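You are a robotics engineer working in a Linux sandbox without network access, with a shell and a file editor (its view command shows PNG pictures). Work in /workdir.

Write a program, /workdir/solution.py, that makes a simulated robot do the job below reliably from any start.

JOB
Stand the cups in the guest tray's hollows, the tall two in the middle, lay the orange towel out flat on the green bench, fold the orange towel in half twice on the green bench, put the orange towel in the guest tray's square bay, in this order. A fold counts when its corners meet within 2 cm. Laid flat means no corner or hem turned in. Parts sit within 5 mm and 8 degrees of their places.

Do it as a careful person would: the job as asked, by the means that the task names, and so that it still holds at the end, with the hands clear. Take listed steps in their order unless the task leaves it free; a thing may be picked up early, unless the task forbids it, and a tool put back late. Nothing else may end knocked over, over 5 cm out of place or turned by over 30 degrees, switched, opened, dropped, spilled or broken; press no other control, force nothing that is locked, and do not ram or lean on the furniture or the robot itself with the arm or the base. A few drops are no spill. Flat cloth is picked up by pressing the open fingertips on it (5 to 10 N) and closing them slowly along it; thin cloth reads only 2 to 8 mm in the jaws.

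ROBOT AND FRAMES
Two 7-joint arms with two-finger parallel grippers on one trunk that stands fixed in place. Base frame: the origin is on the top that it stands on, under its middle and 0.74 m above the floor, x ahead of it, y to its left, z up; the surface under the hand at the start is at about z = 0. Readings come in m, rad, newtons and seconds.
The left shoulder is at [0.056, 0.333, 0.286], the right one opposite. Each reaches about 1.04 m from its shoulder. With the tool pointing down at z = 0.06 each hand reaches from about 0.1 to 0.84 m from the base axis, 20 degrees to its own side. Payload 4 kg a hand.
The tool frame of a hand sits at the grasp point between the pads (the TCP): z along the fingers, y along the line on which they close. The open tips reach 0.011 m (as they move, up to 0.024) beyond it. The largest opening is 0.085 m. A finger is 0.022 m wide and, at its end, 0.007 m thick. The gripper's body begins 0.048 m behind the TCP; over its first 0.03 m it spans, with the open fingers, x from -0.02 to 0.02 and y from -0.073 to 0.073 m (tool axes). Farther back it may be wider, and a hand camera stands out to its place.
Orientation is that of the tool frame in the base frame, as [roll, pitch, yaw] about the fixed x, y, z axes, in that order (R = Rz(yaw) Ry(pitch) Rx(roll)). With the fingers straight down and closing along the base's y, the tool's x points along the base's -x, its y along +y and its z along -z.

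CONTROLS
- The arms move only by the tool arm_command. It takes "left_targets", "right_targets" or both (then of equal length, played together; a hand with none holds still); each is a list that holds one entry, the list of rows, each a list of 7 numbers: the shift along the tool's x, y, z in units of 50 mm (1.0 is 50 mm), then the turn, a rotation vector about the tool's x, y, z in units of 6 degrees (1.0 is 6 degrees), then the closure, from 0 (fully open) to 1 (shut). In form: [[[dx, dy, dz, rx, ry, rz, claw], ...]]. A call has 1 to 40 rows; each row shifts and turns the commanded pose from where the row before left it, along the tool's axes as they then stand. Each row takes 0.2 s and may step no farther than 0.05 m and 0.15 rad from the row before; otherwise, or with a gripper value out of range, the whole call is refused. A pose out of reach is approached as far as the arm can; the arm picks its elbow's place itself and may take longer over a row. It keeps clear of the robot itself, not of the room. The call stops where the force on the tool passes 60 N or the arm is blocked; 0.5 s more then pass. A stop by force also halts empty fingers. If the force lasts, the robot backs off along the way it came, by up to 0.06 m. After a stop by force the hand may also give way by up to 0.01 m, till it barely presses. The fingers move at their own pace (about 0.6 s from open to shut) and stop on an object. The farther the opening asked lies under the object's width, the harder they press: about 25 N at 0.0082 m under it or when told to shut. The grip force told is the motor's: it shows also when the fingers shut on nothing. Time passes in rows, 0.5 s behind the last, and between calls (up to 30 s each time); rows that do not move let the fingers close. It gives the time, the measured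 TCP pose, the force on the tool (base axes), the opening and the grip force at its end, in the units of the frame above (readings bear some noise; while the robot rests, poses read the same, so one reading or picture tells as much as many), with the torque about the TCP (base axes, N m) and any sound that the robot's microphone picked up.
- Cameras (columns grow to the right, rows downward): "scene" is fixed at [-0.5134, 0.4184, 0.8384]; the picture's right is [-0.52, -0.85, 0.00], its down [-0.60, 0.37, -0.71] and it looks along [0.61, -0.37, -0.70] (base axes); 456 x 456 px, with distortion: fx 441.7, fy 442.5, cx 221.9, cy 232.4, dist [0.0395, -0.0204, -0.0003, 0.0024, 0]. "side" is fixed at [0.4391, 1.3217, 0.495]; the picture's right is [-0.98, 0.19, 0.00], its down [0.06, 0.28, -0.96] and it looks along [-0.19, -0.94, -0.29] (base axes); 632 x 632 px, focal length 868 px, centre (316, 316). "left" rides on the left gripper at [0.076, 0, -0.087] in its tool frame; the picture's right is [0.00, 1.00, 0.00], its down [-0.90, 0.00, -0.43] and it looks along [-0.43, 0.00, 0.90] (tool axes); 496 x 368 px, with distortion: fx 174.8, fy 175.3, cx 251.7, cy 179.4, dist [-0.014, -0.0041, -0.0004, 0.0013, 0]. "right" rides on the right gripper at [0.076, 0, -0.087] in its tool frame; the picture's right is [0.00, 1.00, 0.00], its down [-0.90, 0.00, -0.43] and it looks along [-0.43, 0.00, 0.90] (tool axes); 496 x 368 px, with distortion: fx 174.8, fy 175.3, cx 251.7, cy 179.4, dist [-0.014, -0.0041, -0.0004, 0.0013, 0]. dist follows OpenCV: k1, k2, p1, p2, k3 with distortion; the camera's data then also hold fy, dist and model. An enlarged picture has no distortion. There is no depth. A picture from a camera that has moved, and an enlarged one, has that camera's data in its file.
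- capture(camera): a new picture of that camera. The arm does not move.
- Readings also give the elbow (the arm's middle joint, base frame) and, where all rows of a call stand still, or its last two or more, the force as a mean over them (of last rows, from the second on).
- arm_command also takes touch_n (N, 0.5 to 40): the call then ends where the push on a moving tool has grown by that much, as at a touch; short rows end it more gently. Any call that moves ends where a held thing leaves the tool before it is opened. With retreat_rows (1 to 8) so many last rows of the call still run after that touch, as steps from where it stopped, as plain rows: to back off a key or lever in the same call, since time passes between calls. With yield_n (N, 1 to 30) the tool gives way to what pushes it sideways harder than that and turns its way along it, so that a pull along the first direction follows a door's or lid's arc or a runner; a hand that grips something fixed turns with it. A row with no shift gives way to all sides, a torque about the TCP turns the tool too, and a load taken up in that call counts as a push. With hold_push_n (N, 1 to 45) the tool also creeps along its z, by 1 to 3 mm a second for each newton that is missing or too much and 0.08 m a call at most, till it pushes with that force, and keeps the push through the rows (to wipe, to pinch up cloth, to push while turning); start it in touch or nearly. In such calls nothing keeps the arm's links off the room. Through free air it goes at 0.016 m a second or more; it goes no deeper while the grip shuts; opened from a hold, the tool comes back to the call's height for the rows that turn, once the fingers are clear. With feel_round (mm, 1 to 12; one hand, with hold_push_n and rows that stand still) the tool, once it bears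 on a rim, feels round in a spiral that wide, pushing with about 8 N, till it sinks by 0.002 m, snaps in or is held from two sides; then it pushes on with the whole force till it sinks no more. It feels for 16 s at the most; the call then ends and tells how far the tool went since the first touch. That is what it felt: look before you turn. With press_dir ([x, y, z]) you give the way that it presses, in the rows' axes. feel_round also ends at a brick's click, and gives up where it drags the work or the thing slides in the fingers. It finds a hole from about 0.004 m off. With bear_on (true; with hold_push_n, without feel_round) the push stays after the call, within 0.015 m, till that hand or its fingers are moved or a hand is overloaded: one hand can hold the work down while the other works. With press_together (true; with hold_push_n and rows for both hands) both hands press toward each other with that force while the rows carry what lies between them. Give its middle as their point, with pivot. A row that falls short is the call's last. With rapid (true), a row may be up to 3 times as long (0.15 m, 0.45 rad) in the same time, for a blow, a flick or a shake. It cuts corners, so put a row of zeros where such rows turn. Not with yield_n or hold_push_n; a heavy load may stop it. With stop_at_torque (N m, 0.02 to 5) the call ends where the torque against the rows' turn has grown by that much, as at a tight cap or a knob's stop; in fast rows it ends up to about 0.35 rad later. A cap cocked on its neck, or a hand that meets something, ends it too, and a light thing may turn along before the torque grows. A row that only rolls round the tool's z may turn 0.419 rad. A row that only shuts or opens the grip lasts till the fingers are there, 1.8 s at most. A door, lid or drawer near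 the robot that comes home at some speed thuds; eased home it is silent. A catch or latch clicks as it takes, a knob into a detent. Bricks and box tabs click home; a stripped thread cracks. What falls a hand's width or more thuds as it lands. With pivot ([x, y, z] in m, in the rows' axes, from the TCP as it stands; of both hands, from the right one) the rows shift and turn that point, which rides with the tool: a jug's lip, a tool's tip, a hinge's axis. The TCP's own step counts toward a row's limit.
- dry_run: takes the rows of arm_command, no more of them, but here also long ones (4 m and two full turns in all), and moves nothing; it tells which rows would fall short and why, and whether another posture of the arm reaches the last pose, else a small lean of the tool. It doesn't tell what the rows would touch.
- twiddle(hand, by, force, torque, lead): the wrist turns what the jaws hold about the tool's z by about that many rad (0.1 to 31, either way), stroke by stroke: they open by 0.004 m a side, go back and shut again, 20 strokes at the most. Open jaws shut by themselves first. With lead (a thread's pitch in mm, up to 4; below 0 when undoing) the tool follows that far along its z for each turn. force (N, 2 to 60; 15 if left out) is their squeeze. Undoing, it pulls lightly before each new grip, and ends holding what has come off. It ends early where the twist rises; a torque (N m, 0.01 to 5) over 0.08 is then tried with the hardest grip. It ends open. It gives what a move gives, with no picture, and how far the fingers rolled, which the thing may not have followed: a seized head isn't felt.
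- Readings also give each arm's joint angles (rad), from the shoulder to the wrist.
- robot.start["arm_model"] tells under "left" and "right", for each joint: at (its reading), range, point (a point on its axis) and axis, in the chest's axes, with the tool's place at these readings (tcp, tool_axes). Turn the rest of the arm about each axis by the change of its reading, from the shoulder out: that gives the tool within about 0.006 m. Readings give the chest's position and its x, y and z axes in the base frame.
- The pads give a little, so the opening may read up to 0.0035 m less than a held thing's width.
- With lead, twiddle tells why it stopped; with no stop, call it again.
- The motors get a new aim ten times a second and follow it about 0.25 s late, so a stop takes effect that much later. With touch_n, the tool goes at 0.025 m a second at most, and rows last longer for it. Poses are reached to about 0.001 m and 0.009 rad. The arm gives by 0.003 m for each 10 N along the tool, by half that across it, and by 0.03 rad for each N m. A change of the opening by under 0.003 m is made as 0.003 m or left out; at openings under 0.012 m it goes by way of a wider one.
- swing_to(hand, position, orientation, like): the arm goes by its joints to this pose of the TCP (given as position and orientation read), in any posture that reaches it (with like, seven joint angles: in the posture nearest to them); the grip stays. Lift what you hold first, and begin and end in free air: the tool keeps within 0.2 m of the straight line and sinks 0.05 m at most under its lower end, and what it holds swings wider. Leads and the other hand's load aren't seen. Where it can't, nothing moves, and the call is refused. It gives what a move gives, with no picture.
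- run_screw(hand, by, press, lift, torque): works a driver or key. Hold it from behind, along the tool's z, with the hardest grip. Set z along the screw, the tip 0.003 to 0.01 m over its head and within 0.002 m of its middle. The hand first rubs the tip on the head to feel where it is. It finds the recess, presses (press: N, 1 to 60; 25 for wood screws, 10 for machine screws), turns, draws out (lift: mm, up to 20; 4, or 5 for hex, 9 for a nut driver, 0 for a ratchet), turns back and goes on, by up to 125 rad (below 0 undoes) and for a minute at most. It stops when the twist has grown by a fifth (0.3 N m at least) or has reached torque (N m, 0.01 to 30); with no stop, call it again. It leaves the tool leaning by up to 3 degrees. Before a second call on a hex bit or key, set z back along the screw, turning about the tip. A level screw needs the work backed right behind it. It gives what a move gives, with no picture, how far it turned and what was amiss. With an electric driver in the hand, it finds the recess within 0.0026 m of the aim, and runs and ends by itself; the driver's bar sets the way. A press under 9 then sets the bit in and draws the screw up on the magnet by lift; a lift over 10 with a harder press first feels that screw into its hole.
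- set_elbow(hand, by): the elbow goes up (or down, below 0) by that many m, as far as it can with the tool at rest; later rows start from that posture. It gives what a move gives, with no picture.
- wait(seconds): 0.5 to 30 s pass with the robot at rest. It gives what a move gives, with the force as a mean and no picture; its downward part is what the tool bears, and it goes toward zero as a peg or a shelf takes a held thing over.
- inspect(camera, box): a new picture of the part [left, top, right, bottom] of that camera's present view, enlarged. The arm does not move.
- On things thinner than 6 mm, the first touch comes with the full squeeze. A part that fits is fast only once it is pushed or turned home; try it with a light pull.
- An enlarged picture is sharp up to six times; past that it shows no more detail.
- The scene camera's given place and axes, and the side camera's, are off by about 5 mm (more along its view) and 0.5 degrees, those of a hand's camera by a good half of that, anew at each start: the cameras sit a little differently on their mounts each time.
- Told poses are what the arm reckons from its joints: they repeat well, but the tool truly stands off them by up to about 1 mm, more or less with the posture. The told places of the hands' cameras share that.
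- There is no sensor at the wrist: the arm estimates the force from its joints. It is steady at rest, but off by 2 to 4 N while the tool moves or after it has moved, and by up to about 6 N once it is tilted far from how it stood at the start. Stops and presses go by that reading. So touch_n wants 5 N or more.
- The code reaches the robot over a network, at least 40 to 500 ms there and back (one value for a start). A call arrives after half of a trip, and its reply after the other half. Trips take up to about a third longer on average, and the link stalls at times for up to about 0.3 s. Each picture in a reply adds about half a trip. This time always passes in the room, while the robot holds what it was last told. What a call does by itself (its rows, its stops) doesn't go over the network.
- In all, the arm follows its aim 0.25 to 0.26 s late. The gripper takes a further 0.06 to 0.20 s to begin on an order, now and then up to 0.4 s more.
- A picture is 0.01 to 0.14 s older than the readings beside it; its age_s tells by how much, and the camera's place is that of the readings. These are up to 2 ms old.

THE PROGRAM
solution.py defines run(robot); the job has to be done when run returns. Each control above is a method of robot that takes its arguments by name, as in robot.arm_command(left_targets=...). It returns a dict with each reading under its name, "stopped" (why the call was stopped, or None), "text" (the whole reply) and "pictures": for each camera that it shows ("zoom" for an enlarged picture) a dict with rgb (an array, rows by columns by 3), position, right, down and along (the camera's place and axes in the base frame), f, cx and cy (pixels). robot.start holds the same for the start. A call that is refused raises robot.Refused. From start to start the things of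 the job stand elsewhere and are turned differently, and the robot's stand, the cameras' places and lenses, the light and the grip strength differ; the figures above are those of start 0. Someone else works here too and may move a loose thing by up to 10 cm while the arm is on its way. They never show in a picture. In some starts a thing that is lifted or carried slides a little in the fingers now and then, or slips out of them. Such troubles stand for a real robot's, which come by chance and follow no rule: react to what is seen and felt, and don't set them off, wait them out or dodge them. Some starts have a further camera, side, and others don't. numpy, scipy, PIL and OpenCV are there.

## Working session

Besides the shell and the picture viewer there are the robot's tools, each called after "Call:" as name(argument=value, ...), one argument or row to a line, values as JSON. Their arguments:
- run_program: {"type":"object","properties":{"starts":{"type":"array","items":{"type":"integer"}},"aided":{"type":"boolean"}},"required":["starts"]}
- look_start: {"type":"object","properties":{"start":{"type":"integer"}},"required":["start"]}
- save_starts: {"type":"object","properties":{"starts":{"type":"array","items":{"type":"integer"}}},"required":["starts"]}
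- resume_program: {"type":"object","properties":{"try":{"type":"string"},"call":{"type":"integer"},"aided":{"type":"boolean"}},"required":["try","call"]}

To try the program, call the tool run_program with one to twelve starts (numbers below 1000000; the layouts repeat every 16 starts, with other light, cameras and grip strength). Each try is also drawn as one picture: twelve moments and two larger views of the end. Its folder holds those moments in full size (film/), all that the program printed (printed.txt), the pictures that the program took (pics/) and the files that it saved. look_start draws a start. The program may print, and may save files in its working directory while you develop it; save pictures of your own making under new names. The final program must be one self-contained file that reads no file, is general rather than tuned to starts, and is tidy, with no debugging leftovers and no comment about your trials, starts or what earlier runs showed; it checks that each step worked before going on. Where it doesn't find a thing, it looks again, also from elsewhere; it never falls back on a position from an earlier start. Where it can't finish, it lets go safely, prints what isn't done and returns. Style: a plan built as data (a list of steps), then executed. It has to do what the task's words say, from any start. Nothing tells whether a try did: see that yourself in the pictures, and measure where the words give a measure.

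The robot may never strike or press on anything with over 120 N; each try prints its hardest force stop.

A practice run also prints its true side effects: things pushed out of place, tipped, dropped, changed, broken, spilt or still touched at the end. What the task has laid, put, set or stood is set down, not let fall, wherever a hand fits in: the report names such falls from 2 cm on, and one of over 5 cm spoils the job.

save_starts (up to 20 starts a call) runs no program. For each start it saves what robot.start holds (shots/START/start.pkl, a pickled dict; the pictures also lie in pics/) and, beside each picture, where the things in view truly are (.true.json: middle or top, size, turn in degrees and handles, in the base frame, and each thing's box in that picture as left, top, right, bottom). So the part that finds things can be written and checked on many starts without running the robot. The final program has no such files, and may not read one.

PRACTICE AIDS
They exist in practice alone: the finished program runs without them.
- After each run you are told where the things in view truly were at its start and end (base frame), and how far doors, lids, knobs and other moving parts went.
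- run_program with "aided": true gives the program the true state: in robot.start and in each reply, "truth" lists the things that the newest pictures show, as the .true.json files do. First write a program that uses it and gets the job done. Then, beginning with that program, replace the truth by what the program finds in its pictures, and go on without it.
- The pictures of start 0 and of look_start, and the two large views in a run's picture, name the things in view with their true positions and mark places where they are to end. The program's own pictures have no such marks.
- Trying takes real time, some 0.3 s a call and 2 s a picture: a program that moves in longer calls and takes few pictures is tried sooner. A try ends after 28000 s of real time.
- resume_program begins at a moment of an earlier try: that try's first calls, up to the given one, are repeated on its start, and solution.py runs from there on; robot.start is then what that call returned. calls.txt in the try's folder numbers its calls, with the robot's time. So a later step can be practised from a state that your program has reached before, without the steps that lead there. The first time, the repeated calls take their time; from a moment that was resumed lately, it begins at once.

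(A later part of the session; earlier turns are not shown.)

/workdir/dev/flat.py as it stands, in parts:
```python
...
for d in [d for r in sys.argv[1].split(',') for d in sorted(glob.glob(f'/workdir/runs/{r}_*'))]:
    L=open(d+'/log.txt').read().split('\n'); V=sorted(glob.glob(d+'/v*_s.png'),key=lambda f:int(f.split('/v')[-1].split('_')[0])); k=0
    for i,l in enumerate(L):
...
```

Call:
run_program(
  starts=[64,65,66,67,68,69,70,71,72,73,74,75],
  aided=true,
)

```text
start 64: the program ran to its end; ended at 534 s after 217 calls; force stops 0; side effects: none; picture: runs/056_start64/film.png
truly, at the start (base frame, m): low tasting cup middle [0.213, 0.237, 0.014], turned -147.0 degrees; tall aroma cup middle [0.025, 0.18, 0.025], turned -79.0 degrees; tall aroma cup middle [0.1, 0.132, 0.025], turned 3.0 degrees; low tasting cup middle [0.183, 0.085, 0.014], turned -44.0 degrees; orange towel middle [0.408, -0.195, 0.019], its own corners [[0.423, -0.109, 0.002], [0.378, -0.175, 0.001], [0.329, -0.248, 0.001], [0.531, -0.185, 0.01]], 24% lying open; green bench top [0.345, -0.195, 0.0], turned -90.0 degrees; guest tray's square bay top [0.452, 0.23, 0.006], turned -90.0 degrees; guest tray middle [0.42, 0.23, 0.009], turned -90.0 degrees; red tape gun middle [0.254, 0.552, 0.029], turned 5.0 degrees
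truly, at the end (base frame, m): low tasting cup middle [0.326, 0.318, 0.024], turned -147.0 degrees; tall aroma cup middle [0.326, 0.203, 0.035], turned -49.0 degrees; tall aroma cup middle [0.326, 0.257, 0.035], turned 3.0 degrees; low tasting cup middle [0.326, 0.141, 0.024], turned -45.0 degrees; orange towel middle [0.454, 0.23, 0.011], its own corners [[0.521, 0.173, 0.019], [0.519, 0.161, 0.007], [0.523, 0.17, 0.009], [0.519, 0.166, 0.015]], 25% lying open; green bench top [0.345, -0.195, 0.0], turned -90.0 degrees; guest tray's square bay top [0.452, 0.23, 0.006], turned -90.0 degrees; guest tray middle [0.42, 0.23, 0.009], turned -90.0 degrees; folded teal t-shirt middle [0.33, -0.61, 0.031], turned -89.0 degrees; folded teal t-shirt middle [0.34, -0.606, 0.01], turned -91.0 degrees; teal t-shirt middle [0.629, -0.624, 0.032], its own corners (two of the hem, then the upper outer ends) [[0.611, -0.685, 0.007], [0.605, -0.625, 0.006], [0.609, -0.542, 0.006], [0.662, -0.693, 0.006]], the middle of its top edge [0.649, -0.57, 0.011], 22% lying open; bamboo basket middle [0.62, -0.63, 0.03], turned -90.0 degrees; red tape gun middle [0.254, 0.552, 0.029], turned 5.0 degrees
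done

start 65: the program ran to its end; ended at 1066 s after 392 calls; force stops 0; side effects: none; picture: runs/056_start65/film.png
truly, at the start (base frame, m): low tasting cup middle [0.133, 0.248, 0.014], turned -149.0 degrees; tall aroma cup middle [0.181, -0.034, 0.025], turned 55.0 degrees; tall aroma cup middle [0.242, 0.065, 0.025], turned -85.0 degrees; low tasting cup middle [0.092, 0.129, 0.014], turned 173.0 degrees; orange towel middle [0.336, -0.192, 0.019], its own corners [[0.345, -0.106, 0.002], [0.309, -0.172, 0.001], [0.254, -0.239, 0.002], [0.456, -0.179, 0.016]], 23% lying open; green bench top [0.345, -0.195, 0.0], turned -90.0 degrees; guest tray's square bay top [0.452, 0.23, 0.006], turned -90.0 degrees; guest tray middle [0.42, 0.23, 0.009], turned -90.0 degrees; red tape gun middle [0.254, 0.552, 0.029], turned 5.0 degrees
truly, at the end (base frame, m): low tasting cup middle [0.331, 0.333, 0.024], turned -149.0 degrees; tall aroma cup middle [0.329, 0.218, 0.035], turned 55.0 degrees; tall aroma cup middle [0.33, 0.272, 0.035], turned -86.0 degrees; low tasting cup middle [0.33, 0.157, 0.024], turned 173.0 degrees; orange towel middle [0.439, -0.076, 0.003], its own corners [[0.573, -0.217, 0.004], [0.575, 0.057, 0.001], [0.322, 0.063, 0.002], [0.342, -0.182, 0.001]], 95% lying open; green bench top [0.345, -0.195, 0.0], turned -90.0 degrees; guest tray's square bay top [0.455, 0.244, 0.006], turned -91.0 degrees; folded teal t-shirt middle [0.33, -0.61, 0.031], turned -89.0 degrees; folded teal t-shirt middle [0.34, -0.606, 0.01], turned -91.0 degrees; teal t-shirt middle [0.629, -0.624, 0.032], its own corners (two of the hem, then the upper outer ends) [[0.611, -0.685, 0.007], [0.605, -0.625, 0.006], [0.609, -0.542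, 0.006], [0.662, -0.693, 0.006]], the middle of its top edge [0.649, -0.57, 0.011], 22% lying open; bamboo basket middle [0.62, -0.63, 0.03], turned -90.0 degrees
truly, parts that move: brown carton right top flap turns from 90 (shut) to 0 (open) degrees: -0 at the start, -0 to -0 on the way, -0 at the end; brown carton back top flap turns from 90 (shut) to 0 (open) degrees: 0 at the start, 0 to 0 on the way, 0 at the end; brown carton right wall turns from 90 (shut) to 0 (open) degrees: 2 at the start, 2 to 2 on the way, 2 at the end; brown carton back wall turns from 90 (shut) to 0 (open) degrees: 178 at the start, 178 to 178 on the way, 178 at the end; brown carton right bottom flap turns from 90 (shut) to 0 (open) degrees: -0 at the start, -0 to -0 on the way, -0 at the end; brown carton back bottom flap turns from 90 (shut) to 0 (open) degrees: 0 at the start, 0 to 0 on the way, 0 at the end
could not square the towel up in the bay; starting over with the towel
not done: lay the towel flat; fold the towel in half; bring the first fold's corners together; fold the towel in half again; bring the second fold's corners together; put the towel in the tray's bay; square the towel up in the bay; see that the cups still stand in the tray

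start 66: the program ran to its end; ended at 516 s after 208 calls; force stops 0; side effects: none; picture: runs/056_start66/film.png
truly, at the start (base frame, m): low tasting cup middle [0.198, 0.125, 0.014], turned -149.0 degrees; tall aroma cup middle [0.091, 0.174, 0.025], turned 32.0 degrees; tall aroma cup middle [0.287, 0.072, 0.025], turned 93.0 degrees; low tasting cup middle [0.203, 0.282, 0.014], turned 76.0 degrees; orange towel middle [0.385, -0.156, 0.018], its own corners [[0.338, -0.055, 0.001], [0.353, -0.145, 0.001], [0.358, -0.294, 0.002], [0.469, -0.095, 0.021]], 23% lying open; green bench top [0.345, -0.195, 0.0], turned -90.0 degrees; guest tray's square bay top [0.452, 0.23, 0.006], turned -90.0 degrees; guest tray middle [0.42, 0.23, 0.009], turned -90.0 degrees; red tape gun middle [0.253, 0.552, 0.029], turned 5.0 degrees
truly, at the end (base frame, m): low tasting cup middle [0.325, 0.142, 0.024], turned -150.0 degrees; tall aroma cup middle [0.326, 0.203, 0.035], turned 31.0 degrees; tall aroma cup middle [0.326, 0.256, 0.035], turned 93.0 degrees; low tasting cup middle [0.327, 0.316, 0.024], turned 77.0 degrees; orange towel middle [0.452, 0.232, 0.011], its own corners [[0.517, 0.179, 0.019], [0.514, 0.163, 0.007], [0.519, 0.163, 0.01], [0.517, 0.167, 0.011]], 26% lying open; green bench top [0.345, -0.195, 0.0], turned -90.0 degrees; guest tray's square bay top [0.452, 0.23, 0.006], turned -90.0 degrees; guest tray middle [0.42, 0.23, 0.009], turned -90.0 degrees; folded teal t-shirt middle [0.33, -0.61, 0.031], turned -89.0 degrees; folded teal t-shirt middle [0.34, -0.606, 0.01], turned -91.0 degrees; teal t-shirt middle [0.629, -0.624, 0.032], its own corners (two of the hem, then the upper outer ends) [[0.611, -0.685,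 0.007], [0.606, -0.625, 0.006], [0.609, -0.542, 0.006], [0.662, -0.693, 0.006]], the middle of its top edge [0.649, -0.57, 0.011], 22% lying open; bamboo basket middle [0.62, -0.63, 0.03], turned -90.0 degrees; red tape gun middle [0.253, 0.552, 0.029], turned 5.0 degrees
truly, parts that move: brown carton right top flap turns from 90 (shut) to 0 (open) degrees: -0 at the start, -0 to -0 on the way, -0 at the end; brown carton back top flap turns from 90 (shut) to 0 (open) degrees: 0 at the start, 0 to 0 on the way, 0 at the end; brown carton right wall turns from 90 (shut) to 0 (open) degrees: 2 at the start, 2 to 2 on the way, 2 at the end; brown carton back wall turns from 90 (shut) to 0 (open) degrees: 178 at the start, 178 to 178 on the way, 178 at the end; brown carton right bottom flap turns from 90 (shut) to 0 (open) degrees: -0 at the start, -0 to -0 on the way, -0 at the end
done

start 67: the program ran to its end; ended at 581 s after 207 calls; force stops 0; side effects: none; picture: runs/056_start67/film.png
truly, at the start (base frame, m): low tasting cup middle [0.157, 0.306, 0.014], turned 104.0 degrees; tall aroma cup middle [0.23, 0.165, 0.025], turned 24.0 degrees; tall aroma cup middle [0.235, 0.059, 0.025], turned -28.0 degrees; low tasting cup middle [0.072, 0.091, 0.014], turned -93.0 degrees; orange towel middle [0.428, -0.257, 0.017], its own corners [[0.43, -0.169, 0.003], [0.401, -0.239, 0.001], [0.343, -0.33, 0.004], [0.536, -0.221, 0.013]], 25% lying open; green bench top [0.345, -0.195, 0.0], turned -90.0 degrees; guest tray's square bay top [0.452, 0.23, 0.006], turned -90.0 degrees; guest tray middle [0.42, 0.23, 0.009], turned -90.0 degrees; red tape gun middle [0.254, 0.552, 0.029], turned 5.0 degrees
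truly, at the end (base frame, m): low tasting cup middle [0.326, 0.318, 0.024], turned 104.0 degrees; tall aroma cup middle [0.326, 0.257, 0.035], turned 23.0 degrees; tall aroma cup middle [0.326, 0.203, 0.035], turned -28.0 degrees; low tasting cup middle [0.325, 0.142, 0.024], turned -93.0 degrees; orange towel middle [0.452, 0.23, 0.01], its own corners [[0.519, 0.179, 0.017], [0.518, 0.167, 0.007], [0.522, 0.165, 0.007], [0.515, 0.163, 0.014]], 26% lying open; green bench top [0.345, -0.195, 0.0], turned -90.0 degrees; guest tray's square bay top [0.452, 0.23, 0.006], turned -90.0 degrees; guest tray middle [0.42, 0.23, 0.009], turned -90.0 degrees; folded teal t-shirt middle [0.33, -0.61, 0.031], turned -89.0 degrees; folded teal t-shirt middle [0.34, -0.606, 0.01], turned -91.0 degrees; teal t-shirt middle [0.629, -0.624, 0.032], its own corners (two of the hem, then the upper outer ends) [[0.611, -0.685, 0.007], [0.605, -0.625, 0.006], [0.609, -0.542, 0.006], [0.662, -0.693, 0.006]], the middle of its top edge [0.649, -0.57, 0.011], 22% lying open; bamboo basket middle [0.62, -0.63, 0.03], turned -90.0 degrees; red tape gun middle [0.254, 0.552, 0.029], turned 5.0 degrees
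truly, parts that move: brown carton right wall turns from 90 (shut) to 0 (open) degrees: 2 at the start, 2 to 2 on the way, 2 at the end; brown carton right top flap turns from 90 (shut) to 0 (open) degrees: -0 at the start, -0 to -0 on the way, -0 at the end; brown carton back top flap turns from 90 (shut) to 0 (open) degrees: 0 at the start, 0 to 0 on the way, 0 at the end; brown carton back wall turns from 90 (shut) to 0 (open) degrees: 178 at the start, 178 to 178 on the way, 178 at the end; brown carton right bottom flap turns from 90 (shut) to 0 (open) degrees: -0 at the start, -0 to -0 on the way, -0 at the end; brown carton back bottom flap turns from 90 (shut) to 0 (open) degrees: 0 at the start, 0 to 0 on the way, 0 at the end
done

start 68: the program ran to its end; ended at 1023 s after 347 calls; force stops 0; side effects: none; picture: runs/056_start68/film.png
truly, at the start (base frame, m): low tasting cup middle [0.155, 0.342, 0.014], turned 88.0 degrees; tall aroma cup middle [0.181, 0.006, 0.025], turned 109.0 degrees; tall aroma cup middle [0.198, 0.269, 0.025], turned -162.0 degrees; low tasting cup middle [0.084, 0.056, 0.014], turned 172.0 degrees; orange towel middle [0.407, -0.25, 0.018], its own corners [[0.402, -0.143, 0.001], [0.374, -0.229, 0.001], [0.336, -0.345, 0.019], [0.503, -0.209, 0.019]], 24% lying open; green bench top [0.345, -0.195, 0.0], turned -90.0 degrees; guest tray's square bay top [0.452, 0.23, 0.006], turned -90.0 degrees; guest tray middle [0.42, 0.23, 0.009], turned -90.0 degrees; red tape gun middle [0.254, 0.552, 0.029], turned 5.0 degrees
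truly, at the end (base frame, m): low tasting cup middle [0.325, 0.318, 0.024], turned 98.0 degrees; tall aroma cup middle [0.327, 0.202, 0.035], turned 110.0 degrees; tall aroma cup middle [0.327, 0.256, 0.035], turned -162.0 degrees; low tasting cup middle [0.325, 0.141, 0.024], turned 172.0 degrees; orange towel middle [0.464, -0.087, 0.003], its own corners [[0.436, -0.211, 0.001], [0.557, -0.169, 0.004], [0.574, 0.068, 0.001], [0.357, -0.011, 0.001]], 82% lying open; green bench top [0.345, -0.195, 0.0], turned -90.0 degrees; guest tray's square bay top [0.452, 0.23, 0.006], turned -90.0 degrees; folded teal t-shirt middle [0.33, -0.61, 0.031], turned -89.0 degrees; folded teal t-shirt middle [0.34, -0.606, 0.01], turned -91.0 degrees; teal t-shirt middle [0.629, -0.624, 0.032], its own corners (two of the hem, then the upper outer ends) [[0.611, -0.685, 0.007], [0.605, -0.625, 0.006], [0.609, -0.542, 0.006], [0.662, -0.693, 0.006]], the middle of its top edge [0.649, -0.57, 0.011], 22% lying open; bamboo basket middle [0.62, -0.63, 0.03], turned -90.0 degrees
truly, parts that move: brown carton right bottom flap turns from 90 (shut) to 0 (open) degrees: -0 at the start, -0 to -0 on the way, -0 at the end; brown carton right wall turns from 90 (shut) to 0 (open) degrees: 2 at the start, 2 to 2 on the way, 2 at the end; brown carton right top flap turns from 90 (shut) to 0 (open) degrees: -0 at the start, -0 to -0 on the way, -0 at the end; brown carton back bottom flap turns from 90 (shut) to 0 (open) degrees: 0 at the start, 0 to 0 on the way, 0 at the end; brown carton back top flap turns from 90 (shut) to 0 (open) degrees: 0 at the start, 0 to 0 on the way, 0 at the end; brown carton back wall turns from 90 (shut) to 0 (open) degrees: 178 at the start, 178 to 178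 on the way, 178 at the end
could not put the towel in the tray's bay; starting over with the towel
not done: lay the towel flat; fold the towel in half; bring the first fold's corners together; fold the towel in half again; bring the second fold's corners together; put the towel in the tray's bay; square the towel up in the bay; see that the cups still stand in the tray

start 69: the program ran to its end; ended at 519 s after 192 calls; force stops 0; side effects: none; picture: runs/056_start69/film.png
truly, at the start (base frame, m): low tasting cup middle [0.167, 0.231, 0.014], turned -67.0 degrees; tall aroma cup middle [0.241, 0.295, 0.025], turned -156.0 degrees; tall aroma cup middle [0.087, 0.063, 0.025], turned 104.0 degrees; low tasting cup middle [0.18, 0.015, 0.014], turned -177.0 degrees; orange towel middle [0.436, -0.2, 0.017], its own corners [[0.408, -0.12, 0.002], [0.405, -0.193, 0.001], [0.377, -0.263, 0.002], [0.547, -0.146, 0.017]], 24% lying open; green bench top [0.345, -0.195, 0.0], turned -90.0 degrees; guest tray's square bay top [0.452, 0.23, 0.006], turned -90.0 degrees; guest tray middle [0.42, 0.23, 0.009], turned -90.0 degrees; red tape gun middle [0.254, 0.552, 0.029], turned 5.0 degrees; leaflet middle [0.604, 0.775, 0.133], turned -90.0 degrees
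truly, at the end (base frame, m): low tasting cup middle [0.326, 0.318, 0.024], turned -77.0 degrees; tall aroma cup middle [0.326, 0.257, 0.035], turned -156.0 degrees; tall aroma cup middle [0.326, 0.203, 0.035], turned 108.0 degrees; low tasting cup middle [0.326, 0.14, 0.024], turned -177.0 degrees; orange towel middle [0.455, 0.231, 0.011], its own corners [[0.507, 0.173, 0.015], [0.517, 0.163, 0.007], [0.521, 0.164, 0.009], [0.513, 0.16, 0.009]], 26% lying open; green bench top [0.345, -0.195, 0.0], turned -90.0 degrees; guest tray's square bay top [0.452, 0.23, 0.006], turned -90.0 degrees; guest tray middle [0.42, 0.23, 0.009], turned -90.0 degrees; folded teal t-shirt middle [0.33, -0.61, 0.031], turned -89.0 degrees; folded teal t-shirt middle [0.34, -0.606, 0.01], turned -91.0 degrees; teal t-shirt middle [0.629, -0.624, 0.032], its own corners (two of the hem, then the upper outer ends) [[0.611, -0.685, 0.007], [0.605, -0.625, 0.006], [0.609, -0.542, 0.006], [0.662, -0.693, 0.006]], the middle of its top edge [0.649, -0.57, 0.011], 22% lying open; bamboo basket middle [0.62, -0.63, 0.03], turned -90.0 degrees; red tape gun middle [0.254, 0.552, 0.029], turned 5.0 degrees
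done

start 70: the program ran to its end; ended at 1059 s after 407 calls; force stops 0; side effects: none; picture: runs/056_start70/film.png
truly, at the start (base frame, m): low tasting cup middle [0.107, -0.014, 0.014], turned 161.0 degrees; tall aroma cup middle [0.186, 0.227, 0.025], turned 178.0 degrees; tall aroma cup middle [0.198, 0.129, 0.025], turned 159.0 degrees; low tasting cup middle [0.073, 0.232, 0.014], turned -43.0 degrees; orange towel middle [0.369, -0.172, 0.018], its own corners [[0.337, -0.09, 0.007], [0.342, -0.167, 0.001], [0.315, -0.268, 0.002], [0.453, -0.103, 0.011]], 24% lying open; green bench top [0.295, -0.195, 0.0], turned -90.0 degrees; guest tray's square bay top [0.402, 0.23, 0.006], turned -90.0 degrees; guest tray middle [0.37, 0.23, 0.009], turned -90.0 degrees; red tape gun middle [0.204, 0.552, 0.029], turned 5.0 degrees; leaflet middle [0.554, 0.775, 0.133], turned -90.0 degrees
truly, at the end (base frame, m): low tasting cup middle [0.275, 0.316, 0.024], turned 166.0 degrees; tall aroma cup middle [0.275, 0.256, 0.035], turned 168.0 degrees; tall aroma cup middle [0.276, 0.202, 0.035], turned 151.0 degrees; low tasting cup middle [0.277, 0.141, 0.024], turned -33.0 degrees; orange towel middle [0.422, -0.071, 0.003], its own corners [[0.551, -0.216, 0.005], [0.557, 0.053, 0.001], [0.3, 0.077, 0.001], [0.297, -0.185, 0.006]], 95% lying open; green bench top [0.295, -0.195, 0.0], turned -90.0 degrees; guest tray's square bay top [0.402, 0.23, 0.006], turned -90.0 degrees; folded teal t-shirt middle [0.28, -0.61, 0.031], turned -89.0 degrees; folded teal t-shirt middle [0.29, -0.606, 0.01], turned -91.0 degrees; teal t-shirt middle [0.579, -0.624, 0.032], its own corners (two of the hem, then the upper outer ends) [[0.561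, -0.685, 0.007], [0.555, -0.625, 0.006], [0.559, -0.542, 0.006], [0.612, -0.693, 0.006]], the middle of its top edge [0.599, -0.57, 0.011], 22% lying open; bamboo basket middle [0.57, -0.63, 0.03], turned -90.0 degrees
truly, parts that move: brown carton right wall turns from 90 (shut) to 0 (open) degrees: 2 at the start, 2 to 2 on the way, 2 at the end; brown carton back wall turns from 90 (shut) to 0 (open) degrees: 178 at the start, 178 to 178 on the way, 178 at the end
could not square the towel up in the bay; starting over with the towel
not done: lay the towel flat; fold the towel in half; bring the first fold's corners together; fold the towel in half again; bring the second fold's corners together; put the towel in the tray's bay; square the towel up in the bay; see that the cups still stand in the tray

start 71: the program ran to its end; ended at 594 s after 243 calls; force stops 0; side effects: none; picture: runs/056_start71/film.png
truly, at the start (base frame, m): low tasting cup middle [0.118, 0.148, 0.014], turned 64.0 degrees; tall aroma cup middle [0.139, 0.065, 0.025], turned -74.0 degrees; tall aroma cup middle [0.193, 0.358, 0.025], turned 88.0 degrees; low tasting cup middle [0.233, 0.195, 0.014], turned 130.0 degrees; orange towel middle [0.408, -0.29, 0.015], its own corners [[0.433, -0.204, 0.003], [0.386, -0.268, 0.001], [0.307, -0.343, 0.002], [0.514, -0.266, 0.001]], 25% lying open; green bench top [0.345, -0.195, 0.0], turned -90.0 degrees; guest tray's square bay top [0.452, 0.23, 0.006], turned -90.0 degrees; guest tray middle [0.42, 0.23, 0.009], turned -90.0 degrees; red tape gun middle [0.253, 0.552, 0.029], turned 5.0 degrees
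truly, at the end (base frame, m): low tasting cup middle [0.329, 0.141, 0.024], turned 64.0 degrees; tall aroma cup middle [0.329, 0.202, 0.035], turned -74.0 degrees; tall aroma cup middle [0.328, 0.255, 0.035], turned 88.0 degrees; low tasting cup middle [0.328, 0.317, 0.024], turned 130.0 degrees; orange towel middle [0.452, 0.23, 0.01], its own corners [[0.521, 0.177, 0.016], [0.515, 0.165, 0.007], [0.521, 0.163, 0.007], [0.517, 0.162, 0.015]], 26% lying open; green bench top [0.345, -0.195, 0.0], turned -90.0 degrees; guest tray's square bay top [0.455, 0.229, 0.006], turned -90.0 degrees; guest tray middle [0.423, 0.229, 0.009], turned -90.0 degrees; folded teal t-shirt middle [0.33, -0.61, 0.031], turned -89.0 degrees; folded teal t-shirt middle [0.34, -0.606, 0.01], turned -91.0 degrees; teal t-shirt middle [0.629, -0.624, 0.032], its own corners (two of the hem, then the upper outer ends) [[0.611, -0.685, 0.007], [0.606, -0.625, 0.006], [0.609, -0.542, 0.006], [0.662, -0.693, 0.006]], the middle of its top edge [0.649, -0.57, 0.011], 22% lying open; bamboo basket middle [0.62, -0.63, 0.03], turned -90.0 degrees; red tape gun middle [0.253, 0.552, 0.029], turned 5.0 degrees
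truly, parts that move: brown carton right wall turns from 90 (shut) to 0 (open) degrees: 2 at the start, 2 to 2 on the way, 2 at the end; brown carton right bottom flap turns from 90 (shut) to 0 (open) degrees: -0 at the start, -0 to -0 on the way, -0 at the end; brown carton right top flap turns from 90 (shut) to 0 (open) degrees: -0 at the start, -0 to -0 on the way, -0 at the end; brown carton back top flap turns from 90 (shut) to 0 (open) degrees: 0 at the start, 0 to 0 on the way, 0 at the end; brown carton back wall turns from 90 (shut) to 0 (open) degrees: 178 at the start, 178 to 178 on the way, 178 at the end
done

start 72: the program ran to its end; ended at 487 s after 183 calls; force stops 0; side effects: none; picture: runs/056_start72/film.png
truly, at the start (base frame, m): low tasting cup middle [0.143, 0.088, 0.014], turned -16.0 degrees; tall aroma cup middle [0.12, 0.219, 0.025], turned -80.0 degrees; tall aroma cup middle [0.179, -0.005, 0.025], turned 155.0 degrees; low tasting cup middle [0.16, 0.307, 0.014], turned 129.0 degrees; orange towel middle [0.356, -0.185, 0.018], its own corners [[0.305, -0.062, 0.001], [0.328, -0.159, 0.001], [0.296, -0.224, 0.001], [0.478, -0.172, 0.006]], 25% lying open; green bench top [0.345, -0.195, 0.0], turned -90.0 degrees; guest tray's square bay top [0.452, 0.23, 0.006], turned -90.0 degrees; guest tray middle [0.42, 0.23, 0.009], turned -90.0 degrees; red tape gun middle [0.253, 0.552, 0.029], turned 5.0 degrees; leaflet middle [0.603, 0.775, 0.133], turned -90.0 degrees
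truly, at the end (base frame, m): low tasting cup middle [0.327, 0.144, 0.024], turned -16.0 degrees; tall aroma cup middle [0.326, 0.259, 0.035], turned -80.0 degrees; tall aroma cup middle [0.325, 0.203, 0.035], turned 155.0 degrees; low tasting cup middle [0.326, 0.319, 0.024], turned 130.0 degrees; orange towel middle [0.453, 0.229, 0.01], its own corners [[0.518, 0.168, 0.019], [0.516, 0.163, 0.007], [0.52, 0.16, 0.008], [0.518, 0.167, 0.011]], 26% lying open; green bench top [0.345, -0.195, 0.0], turned -90.0 degrees; guest tray's square bay top [0.452, 0.23, 0.006], turned -90.0 degrees; guest tray middle [0.42, 0.23, 0.009], turned -90.0 degrees; folded teal t-shirt middle [0.33, -0.61, 0.031], turned -89.0 degrees; folded teal t-shirt middle [0.34, -0.606, 0.01], turned -91.0 degrees; teal t-shirt middle [0.629, -0.624, 0.032], its own corners (two of the hem, then the upper outer ends) [[0.611, -0.685, 0.007], [0.606, -0.625, 0.006], [0.609, -0.542, 0.006], [0.662, -0.693, 0.006]], the middle of its top edge [0.649, -0.57, 0.011], 22% lying open; bamboo basket middle [0.62, -0.63, 0.03], turned -90.0 degrees; red tape gun middle [0.253, 0.552, 0.029], turned 5.0 degrees
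truly, parts that move: brown carton back top flap turns from 90 (shut) to 0 (open) degrees: 0 at the start, 0 to 0 on the way, 0 at the end; brown carton back wall turns from 90 (shut) to 0 (open) degrees: 178 at the start, 178 to 178 on the way, 178 at the end
done

start 73: the program ran to its end; ended at 461 s after 198 calls; force stops 0; side effects: none; picture: runs/056_start73/film.png
truly, at the start (base frame, m): low tasting cup middle [0.191, 0.261, 0.014], turned -74.0 degrees; tall aroma cup middle [-0.001, 0.462, 0.025], turned 96.0 degrees; tall aroma cup middle [0.106, 0.231, 0.025], turned -10.0 degrees; low tasting cup middle [0.167, 0.39, 0.014], turned 50.0 degrees; orange towel middle [0.414, -0.021, 0.017], its own corners [[0.418, 0.065, 0.002], [0.388, -0.004, 0.001], [0.333, -0.101, 0.004], [0.522, 0.005, 0.018]], 23% lying open; green bench top [0.295, -0.045, 0.0], turned -90.0 degrees; guest tray's square bay top [0.402, 0.38, 0.006], turned -90.0 degrees; guest tray middle [0.37, 0.38, 0.009], turned -90.0 degrees; red tape gun middle [0.203, 0.702, 0.029], turned 5.0 degrees
truly, at the end (base frame, m): low tasting cup middle [0.276, 0.292, 0.024], turned -74.0 degrees; tall aroma cup middle [0.275, 0.406, 0.035], turned 37.0 degrees; tall aroma cup middle [0.275, 0.353, 0.035], turned 110.0 degrees; low tasting cup middle [0.275, 0.468, 0.024], turned 49.0 degrees; orange towel middle [0.403, 0.381, 0.011], its own corners [[0.472, 0.329, 0.016], [0.466, 0.313, 0.007], [0.468, 0.315, 0.009], [0.466, 0.313, 0.014]], 26% lying open; green bench top [0.295, -0.045, 0.0], turned -90.0 degrees; guest tray's square bay top [0.402, 0.38, 0.006], turned -90.0 degrees; guest tray middle [0.37, 0.38, 0.009], turned -90.0 degrees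; folded teal t-shirt middle [0.28, -0.46, 0.031], turned -89.0 degrees; folded teal t-shirt middle [0.29, -0.456, 0.01], turned -91.0 degrees; teal t-shirt middle [0.579, -0.474, 0.032], its own corners (two of the hem, then the upper outer ends) [[0.561, -0.535, 0.007], [0.555, -0.475, 0.006], [0.559, -0.392, 0.006], [0.612, -0.543, 0.006]], the middle of its top edge [0.599, -0.42, 0.011], 22% lying open; bamboo basket middle [0.57, -0.48, 0.03], turned -90.0 degrees; red tape gun middle [0.203, 0.702, 0.029], turned 5.0 degrees
done

start 74: the program ran to its end; ended at 444 s after 186 calls; force stops 0; side effects: none; picture: runs/056_start74/film.png
truly, at the start (base frame, m): low tasting cup middle [0.239, 0.305, 0.014], turned 94.0 degrees; tall aroma cup middle [0.233, 0.245, 0.025], turned -179.0 degrees; tall aroma cup middle [0.215, 0.121, 0.025], turned -152.0 degrees; low tasting cup middle [0.048, 0.151, 0.014], turned 37.0 degrees; orange towel middle [0.375, -0.149, 0.015], its own corners [[0.401, -0.065, 0.002], [0.353, -0.127, 0.001], [0.272, -0.215, 0.001], [0.481, -0.138, 0.002]], 24% lying open; green bench top [0.345, -0.195, 0.0], turned -90.0 degrees; guest tray's square bay top [0.452, 0.23, 0.006], turned -90.0 degrees; guest tray middle [0.42, 0.23, 0.009], turned -90.0 degrees; red tape gun middle [0.253, 0.552, 0.029], turned 5.0 degrees
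truly, at the end (base frame, m): low tasting cup middle [0.325, 0.319, 0.024], turned 94.0 degrees; tall aroma cup middle [0.326, 0.257, 0.035], turned 170.0 degrees; tall aroma cup middle [0.326, 0.203, 0.035], turned -152.0 degrees; low tasting cup middle [0.326, 0.141, 0.024], turned 37.0 degrees; orange towel middle [0.453, 0.228, 0.01], its own corners [[0.521, 0.174, 0.018], [0.516, 0.163, 0.007], [0.519, 0.162, 0.009], [0.516, 0.158, 0.013]], 26% lying open; green bench top [0.345, -0.195, 0.0], turned -90.0 degrees; guest tray's square bay top [0.452, 0.23, 0.006], turned -90.0 degrees; guest tray middle [0.42, 0.23, 0.009], turned -90.0 degrees; folded teal t-shirt middle [0.33, -0.61, 0.031], turned -89.0 degrees; folded teal t-shirt middle [0.34, -0.606, 0.01], turned -91.0 degrees; teal t-shirt middle [0.629, -0.624, 0.032], its own corners (two of the hem, then the upper outer ends) [[0.611, -0.685, 0.007], [0.606, -0.625, 0.006], [0.609, -0.542, 0.006], [0.662, -0.693, 0.006]], the middle of its top edge [0.649, -0.57, 0.011], 22% lying open; bamboo basket middle [0.62, -0.63, 0.03], turned -90.0 degrees; red tape gun middle [0.253, 0.552, 0.029], turned 5.0 degrees
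done

start 75: the program ran to its end; ended at 1149 s after 403 calls; force stops 0; side effects: none; picture: runs/056_start75/film.png
truly, at the start (base frame, m): low tasting cup middle [0.223, 0.268, 0.014], turned 44.0 degrees; tall aroma cup middle [0.183, 0.14, 0.025], turned 34.0 degrees; tall aroma cup middle [0.124, 0.246, 0.025], turned -144.0 degrees; low tasting cup middle [0.176, 0.352, 0.014], turned 161.0 degrees; orange towel middle [0.395, -0.206, 0.016], its own corners [[0.389, -0.121, 0.002], [0.363, -0.194, 0.001], [0.321, -0.302, 0.004], [0.495, -0.159, 0.002]], 25% lying open; green bench top [0.345, -0.145, 0.0], turned -90.0 degrees; guest tray's square bay top [0.452, 0.28, 0.006], turned -90.0 degrees; guest tray middle [0.42, 0.28, 0.009], turned -90.0 degrees; red tape gun middle [0.253, 0.602, 0.029], turned 5.0 degrees; leaflet middle [0.603, 0.825, 0.133], turned -90.0 degrees
truly, at the end (base frame, m): low tasting cup middle [0.327, 0.193, 0.024], turned 44.0 degrees; tall aroma cup middle [0.326, 0.253, 0.035], turned 35.0 degrees; tall aroma cup middle [0.327, 0.307, 0.035], turned -144.0 degrees; low tasting cup middle [0.326, 0.368, 0.024], turned 164.0 degrees; orange towel middle [0.443, -0.143, 0.008], its own corners [[0.488, -0.213, 0.001], [0.52, -0.2, 0.015], [0.488, -0.216, 0.026], [0.497, -0.209, 0.002]], 27% lying open; green bench top [0.345, -0.145, 0.0], turned -90.0 degrees; guest tray's square bay top [0.452, 0.28, 0.006], turned -90.0 degrees; folded teal t-shirt middle [0.33, -0.56, 0.031], turned -89.0 degrees; folded teal t-shirt middle [0.34, -0.556, 0.01], turned -91.0 degrees; guest tray middle [0.42, 0.28, 0.009], turned -90.0 degrees; teal t-shirt middle [0.629, -0.574, 0.032], its own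 corners (two of the hem, then the upper outer ends) [[0.611, -0.635, 0.007], [0.606, -0.575, 0.006], [0.609, -0.492, 0.006], [0.662, -0.643, 0.006]], the middle of its top edge [0.649, -0.52, 0.011], 22% lying open; bamboo basket middle [0.62, -0.58, 0.03], turned -90.0 degrees; red tape gun middle [0.253, 0.602, 0.029], turned 5.0 degrees
truly, parts that move: brown carton back top flap turns from 90 (shut) to 0 (open) degrees: 0 at the start, 0 to 0 on the way, 0 at the end
could not square the towel up in the bay; starting over with the towel
not done: put the towel in the tray's bay; square the towel up in the bay; see that the cups still stand in the tray
```

```bash
cd /workdir && grep -E "^(TIPS|VAR|DONE|RESTART|TROUBLE|HANGOUT|BAY|AREA)" runs/056*/log.txt | sed 's#runs/056_start##; s#/log.txt##' | grep -v "DONE stand\|DONE see" | cut -c1-230 | grep -E "^(64|65|66|67|68|69)"
```

```text
64:AREA 0.0178 [0.0216, 0.1517, 0.173, 0.1852] [0.0314, 0.034, 0.0109, 0.0435] 0.24
64:AREA 0.0625 [0.2714, 0.2211, 0.239, 0.2368] [0.0013, 0.0083, 0.016, 0.0245] 0.82
64:AREA 0.0749 [0.2712, 0.264, 0.267, 0.2734] [0.0024, 0.0033, 0.0047, -0.0013] 0.98
64:DONE lay the towel flat
64:DONE fold the towel in half
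64:TIPS fold1 4 est 0 [[0, 3, 3]] true 5/5 [[1, 8, 1], [-1, 3, 2]]
64:TIPS fold1 4 est 0 [[0, 5, 2]] true 7/6 [[1, 4, 1], [7, 6, 3]]
64:DONE bring the first fold's corners together
64:DONE fold the towel in half again
64:TIPS fold2 4 est 12 [[0, -1, 4], [1, 3, 15]] true 12/6 [[2, 3, 1], [-1, -2, 2], [-3, 2, 8], [0, 3, 13]]
64:DONE bring the second fold's corners together
64:BAY [-4, 8] [-2, 8] -7
64:DONE put the towel in the tray's bay
64:TIPS bay 4 est 25 [[3, 12, 2], [10, 5, 5], [10, 11, 12], [23, 4, 14]] true 24/21 [[2, 11, 1], [10, 5, 4], [9, 10, 12], [22, 5, 12]]
64:VAR brush 0.013 0.07 0.0
64:BAY [-4, -9] [-2, -9] -5
64:TIPS bay 4 est 19 [[1, 8, 2], [10, 3, 3], [7, 7, 12], [15, 4, 14]] true 19/15 [[0, 7, 1], [9, 1, 4], [6, 6, 10], [14, 3, 13]]
64:VAR brush 0.013 0.07 0.0
64:BAY [-3, -19] [-1, -19] -4
64:TIPS bay 4 est 17 [[1, 7, 2], [9, 1, 4], [5, 6, 12], [13, 4, 13]] true 17/11 [[1, 6, 1], [9, 1, 4], [6, 5, 9], [12, 3, 13]]
64:VAR slide
64:BAY [-1, -1] [2, -1] 2
64:TIPS bay 4 est 17 [[2, 7, 2], [10, 1, 4], [7, 6, 10], [14, 4, 13]] true 17/12 [[1, 5, 1], [10, 1, 3], [6, 5, 9], [13, 3, 13]]
64:DONE square the towel up in the bay
65:AREA 0.0169 [0.0494, 0.1419, 0.1722, 0.1774] [0.0157, 0.0356, -0.018, 0.0163] 0.23
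65:AREA 0.0561 [0.2675, 0.209, 0.2259, 0.2013] [0.0116, 0.0051, 0.0091, 0.0535] 0.73
65:AREA 0.0693 [0.2686, 0.2485, 0.2452, 0.2672] [-0.0001, 0.0145, 0.0385, 0.0046] 0.91
65:AREA 0.0748 [0.2672, 0.2683, 0.2672, 0.269] [0.001, 0.0075, 0.0018, 0.0065] 0.98
65:DONE lay the towel flat
65:DONE fold the towel in half
65:TIPS fold1 4 est 0 [[-2, 6, 3]] true 6/6 [[3, 8, 1], [-2, 5, 2]]
65:TIPS fold1 4 est 9 [[2, 11, 1], [6, 6, 7]] true 9/6 [[1, 10, 1], [5, 5, 7]]
65:DONE bring the first fold's corners together
65:DONE fold the towel in half again
65:TIPS fold2 4 est 26 [[-2, 0, 4], [-5, 6, 8], [20, 9, 13]] true 29/20 [[-2, 0, 1], [3, 4, 1], [-4, 6, 5], [11, 15, 22]]
65:VAR comb
65:TIPS fold2 4 est 16 [[-2, 0, 5], [-4, 6, 7], [6, 10, 15]] true 17/12 [[-1, 0, 1], [4, 4, 1], [-4, 6, 4], [6, 9, 13]]
65:DONE bring the second fold's corners together
65:BAY [0, 0] [4, 3] 3
65:DONE put the towel in the tray's bay
65:TIPS bay 4 est 59 [[-2, 2, 3], [-4, 8, 7], [13, 11, 14], [40, 39, 22]] true 21/18 [[1, 7, 1], [-2, 2, 2], [-3, 9, 5], [14, 11, 12]]
65:VAR brush 0.01 0.07 0.0
65:BAY [0, -34] [5, -30] 3
65:TIPS bay 4 est 62 [[-5, 2, 4], [-6, 8, 8], [11, 11, 14], [40, 40, 22]] true 21/18 [[-1, 7, 1], [-4, 2, 2], [-5, 9, 5], [12, 11, 12]]
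65:VAR brush 0.01 0.07 0.0
65:BAY [3, -48] [7, -46] 4
65:TIPS bay 4 est 12 [[5, 6, 9], [4, 13, 11], [10, 13, 18]] true 16/8 [[4, 13, 1], [4, 8, 2], [4, 14, 4], [10, 14, 16]]
65:RESTART square the towel up in the bay
65:HANGOUT
65:AREA 0.0261 [0.2218, 0.0767, 0.2051, 0.1321] [0.023, 0.066, 0.0212, 0.0153] 0.36
65:AREA 0.0467 [0.2591, 0.1384, 0.2554, 0.1871] [0.0041, 0.031, 0.0226, 0.011] 0.61
65:AREA 0.047 [0.2226, 0.1533, 0.2676, 0.1849] [0.0064, 0.0163, 0.0361, 0.0302] 0.61
65:AREA 0.0733 [0.26, 0.2614, 0.2452, 0.27] [0.0213, 0.0109, 0.0424, 0.0] 0.95
65:AREA 0.0724 [0.2622, 0.2662, 0.2359, 0.269] [0.0241, 0.0058, 0.0322, 0.0035] 0.94
65:AREA 0.0734 [0.268, 0.2672, 0.2407, 0.2686] [0.0089, 0.0035, 0.0326, 0.0016] 0.95
65:AREA 0.0738 [0.2697, 0.2661, 0.2432, 0.2695] [0.0026, 0.0041, 0.0336, 0.0022] 0.94
65:AREA 0.0732 [0.2444, 0.2617, 0.2696, 0.2653] [0.0343, 0.003, 0.0058, 0.0074] 0.96
65:AREA 0.0723 [0.2515, 0.2662, 0.2446, 0.2461] [0.061, 0.0014, 0.0088, 0.0272] 0.93
65:AREA 0.0711 [0.2484, 0.2693, 0.2456, 0.2433] [0.0588, -0.0002, 0.0073, 0.0284] 0.93
65:AREA 0.0723 [0.243, 0.2687, 0.2571, 0.2621] [0.0351, 0.0013, 0.0068, 0.0135] 0.94
65:AREA 0.0732 [0.2534, 0.2683, 0.2559, 0.2455] [0.0649, 0.0036, 0.0088, 0.0126] 0.95
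65:AREA 0.072 [0.2513, 0.2695, 0.2508, 0.2442] [0.0626, -0.0007, 0.0077, 0.0242] 0.94
65:AREA 0.0728 [0.2517, 0.2688, 0.2551, 0.2463] [0.0636, 0.0043, 0.0065, 0.0168] 0.94
65:AREA 0.0718 [0.2526, 0.2696, 0.248, 0.2428] [0.0605, -0.002, 0.0091, 0.0334] 0.94
65:AREA 0.0736 [0.2542, 0.2698, 0.2552, 0.251] [0.0637, 0.0008, 0.0064, 0.0154] 0.95
66:AREA 0.0163 [0.02, 0.1363, 0.1654, 0.2195] [0.0444, 0.057, 0.041, 0.031] 0.23
66:AREA 0.0474 [0.3288, 0.241, 0.1933, 0.0058] [0.1966, 0.2332, -0.0049, 0.0016] 0.62
66:AREA 0.0749 [0.2698, 0.2681, 0.2668, 0.2689] [0.0082, 0.0083, -0.0041, 0.0027] 0.98
66:DONE lay the towel flat
66:DONE fold the towel in half
66:TIPS fold1 4 est 0 [[1, 6, 9]] true 11/10 [[10, 10, 4], [1, 6, 8]]
66:TIPS fold1 4 est 12 [[-1, 3, 3], [7, 1, 12]] true 12/8 [[0, 3, 1], [8, 1, 10]]
66:DONE bring the first fold's corners together
66:DONE fold the towel in half again
66:TIPS fold2 4 est 12 [[-1, 0, 8], [8, 3, 15]] true 15/12 [[9, 6, 1], [0, 1, 4], [-1, 0, 6], [6, 3, 15]]
66:DONE bring the second fold's corners together
66:BAY [2, -4] [2, -2] 2
66:DONE put the towel in the tray's bay
66:TIPS bay 4 est 18 [[3, 3, 5], [7, 5, 7], [19, 5, 14]] true 21/16 [[3, 9, 1], [2, 4, 4], [6, 5, 5], [18, 5, 14]]
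66:VAR slide
66:BAY [1, 0] [2, 1] -2
66:TIPS bay 4 est 19 [[2, 2, 5], [7, 5, 6], [19, 4, 14]] true 21/16 [[2, 7, 1], [2, 2, 4], [6, 4, 5], [18, 4, 14]]
66:VAR brush 0.013 0.03 0.03
66:BAY [-3, -21] [-2, -19] -6
66:TIPS bay 4 est 18 [[2, 2, 6], [7, 5, 6], [18, 5, 13]] true 21/17 [[2, 7, 1], [3, 2, 4], [6, 5, 5], [18, 4, 13]]
66:VAR slide
66:BAY [0, 0] [0, 2] -1
66:TIPS bay 4 est 18 [[3, 3, 5], [19, 5, 14]] true 20/16 [[3, 8, 1], [3, 3, 4], [7, 5, 5], [19, 5, 13]]
66:DONE square the towel up in the bay
67:AREA 0.0183 [0.0651, 0.1247, 0.1675, 0.1851] [0.019, 0.0261, 0.0333, 0.0265] 0.25
67:AREA 0.0586 [0.2672, 0.2126, 0.2593, 0.1955] [0.0005, 0.005, 0.0054, 0.0578] 0.76
67:AREA 0.0746 [0.2682, 0.2665, 0.2679, 0.2701] [-0.0002, 0.004, 0.0077, 0.0074] 0.98
67:DONE lay the towel flat
67:DONE fold the towel in half
67:TIPS fold1 4 est 0 [[-4, 3, 6]] true 6/6 [[0, 8, 1], [-4, 4, 3]]
67:TIPS fold1 4 est 0 [[0, 10, 1]] true 13/12 [[0, 9, 1], [11, 5, 7]]
67:DONE bring the first fold's corners together
67:DONE fold the towel in half again
67:TIPS fold2 4 est 19 [[0, 0, 2], [-3, 8, 10], [3, 12, 16]] true 18/14 [[4, 5, 1], [-1, 0, 2], [-4, 8, 9], [2, 13, 14]]
67:VAR comb
67:TIPS fold2 4 est 16 [[-1, -1, 3], [-3, 7, 9], [3, 10, 14]] true 17/11 [[3, 3, 1], [-1, -1, 2], [-4, 7, 8], [2, 10, 14]]
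67:DONE bring the second fold's corners together
67:BAY [2, 9] [2, 7] 3
67:DONE put the towel in the tray's bay
67:TIPS bay 4 est 17 [[1, 2, 3], [-1, 9, 9], [15, 5, 13]] true 17/16 [[1, 2, 1], [4, 7, 1], [-1, 9, 8], [15, 6, 11]]
67:VAR slide
67:BAY [-1, 1] [0, -1] 0
67:TIPS bay 4 est 18 [[2, 1, 2], [0, 8, 9], [17, 4, 11]] true 17/16 [[1, 1, 1], [3, 5, 1], [-1, 9, 8], [15, 4, 11]]
67:DONE square the towel up in the bay
68:AREA 0.0179 [0.0634, 0.1254, 0.1467, 0.1978] [0.044, 0.0262, 0.0434, 0.0548] 0.24
68:AREA 0.0581 [0.2691, 0.177, 0.23, 0.2238] [0.0002, 0.0048, 0.0537, 0.0453] 0.75
68:AREA 0.0749 [0.2679, 0.2701, 0.2682, 0.2683] [0.0011, 0.0015, -0.0009, 0.0055] 0.98
68:DONE lay the towel flat
68:DONE fold the towel in half
68:TIPS fold1 4 est 0 [[0, 2, 10]] true 8/4 [[0, 6, 1], [1, 2, 8]]
68:TIPS fold1 4 est 7 [[0, 5, 2], [5, 2, 6]] true 7/6 [[0, 5, 1], [5, 2, 5]]
68:DONE bring the first fold's corners together
68:DONE fold the towel in half again
68:TIPS fold2 4 est 13 [[1, -1, 5], [-3, 4, 9], [1, 8, 15]] true 14/10 [[0, 3, 1], [0, -2, 6], [-4, 3, 8], [1, 8, 14]]
68:DONE bring the second fold's corners together
68:RESTART put the towel in the tray's bay
68:HANGOUT
68:AREA 0.0361 [0.2767, 0.116, 0.2451, 0.0908] [0.0102, -0.0005, 0.0808, 0.0705] 0.47
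68:AREA 0.0383 [0.1004, 0.2407, 0.1419, 0.2593] [0.0108, 0.0618, 0.0002, 0.0588] 0.5
68:AREA 0.0385 [0.092, 0.2554, 0.1396, 0.2621] [0.0048, 0.0583, 0.0091, 0.0445] 0.5
68:AREA 0.0377 [0.1144, 0.2444, 0.1402, 0.2562] [0.0051, 0.0456, 0.0111, 0.0322] 0.5
68:AREA 0.0398 [0.1028, 0.2423, 0.1412, 0.2717] [0.0205, 0.0623, 0.0627, 0.0221] 0.53
68:HANGOUT
68:AREA 0.052 [0.2294, 0.1699, 0.2748, 0.1657] [0.056, 0.012, 0.0115, 0.0603] 0.67
68:AREA 0.0629 [0.1576, 0.2295, 0.2571, 0.2689] [0.0129, 0.0604, 0.0553, 0.0357] 0.81
68:AREA 0.0665 [0.1768, 0.2485, 0.2726, 0.2739] [0.0328, 0.0708, 0.0105, 0.0081] 0.86
68:AREA 0.0693 [0.1948, 0.2542, 0.2705, 0.2638] [0.0282, 0.0707, 0.008, 0.0154] 0.9
68:AREA 0.0671 [0.191, 0.2549, 0.2675, 0.2707] [0.0165, 0.0711, 0.005, 0.0047] 0.88
68:AREA 0.0697 [0.2016, 0.2557, 0.2701, 0.2724] [0.0178, 0.0524, 0.0073, 0.0123] 0.9
68:HANGOUT
68:AREA 0.0466 [0.2005, 0.1875, 0.2638, 0.1491] [0.02, 0.0162, 0.0243, 0.0859] 0.6
68:AREA 0.0498 [0.2437, 0.3215, 0.1308, 0.1766] [0.0051, 0.0157, 0.0484, 0.073] 0.64
68:AREA 0.0444 [0.2577, 0.1553, 0.1574, 0.2019] [0.0555, 0.028, 0.0367, 0.0649] 0.57
68:AREA 0.0549 [0.1515, 0.2307, 0.248, 0.2331] [0.0173, 0.0752, 0.0278, 0.039] 0.71
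68:AREA 0.0635 [0.2409, 0.1706, 0.2706, 0.2503] [0.08, 0.0077, 0.0369, 0.0055] 0.82
69:AREA 0.0176 [0.0477, 0.1545, 0.1798, 0.1644] [0.0192, 0.0422, -0.014, 0.0171] 0.24
69:AREA 0.0197 [0.0447, 0.1942, 0.1899, 0.1609] [0.0378, 0.042, -0.0147, 0.008] 0.28
69:AREA 0.0581 [0.271, 0.2016, 0.2567, 0.2095] [0.003, 0.0046, -0.0012, 0.0207] 0.75
69:AREA 0.0751 [0.2684, 0.266, 0.2659, 0.2667] [0.0006, 0.0157, 0.0006, 0.0107] 0.99
69:DONE lay the towel flat
69:DONE fold the towel in half
69:TIPS fold1 4 est 0 [[1, 5, 5]] true 5/4 [[0, 8, 1], [1, 4, 3]]
69:TIPS fold1 4 est 0 [[4, 5, 9]] true 9/5 [[3, 10, 1], [4, 5, 8]]
69:DONE bring the first fold's corners together
69:DONE fold the towel in half again
69:TIPS fold2 4 est 17 [[5, 0, 4], [-4, 6, 7], [1, 13, 14]] true 17/14 [[3, 3, 1], [5, 0, 3], [-4, 6, 4], [2, 13, 12]]
69:DONE bring the second fold's corners together
69:BAY [3, -5] [5, -2] 10
69:DONE put the towel in the tray's bay
69:TIPS bay 4 est 17 [[3, 3, 4], [-1, 10, 4], [12, 15, 11]] true 17/16 [[1, 7, 1], [3, 3, 3], [-1, 9, 3], [12, 15, 9]]
69:VAR slide
69:BAY [2, -1] [3, 1] 0
69:TIPS bay 4 est 17 [[3, 2, 4], [-2, 10, 4], [11, 15, 11]] true 18/17 [[2, 6, 1], [3, 2, 3], [-1, 10, 3], [12, 16, 9]]
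69:DONE square the towel up in the bay
```

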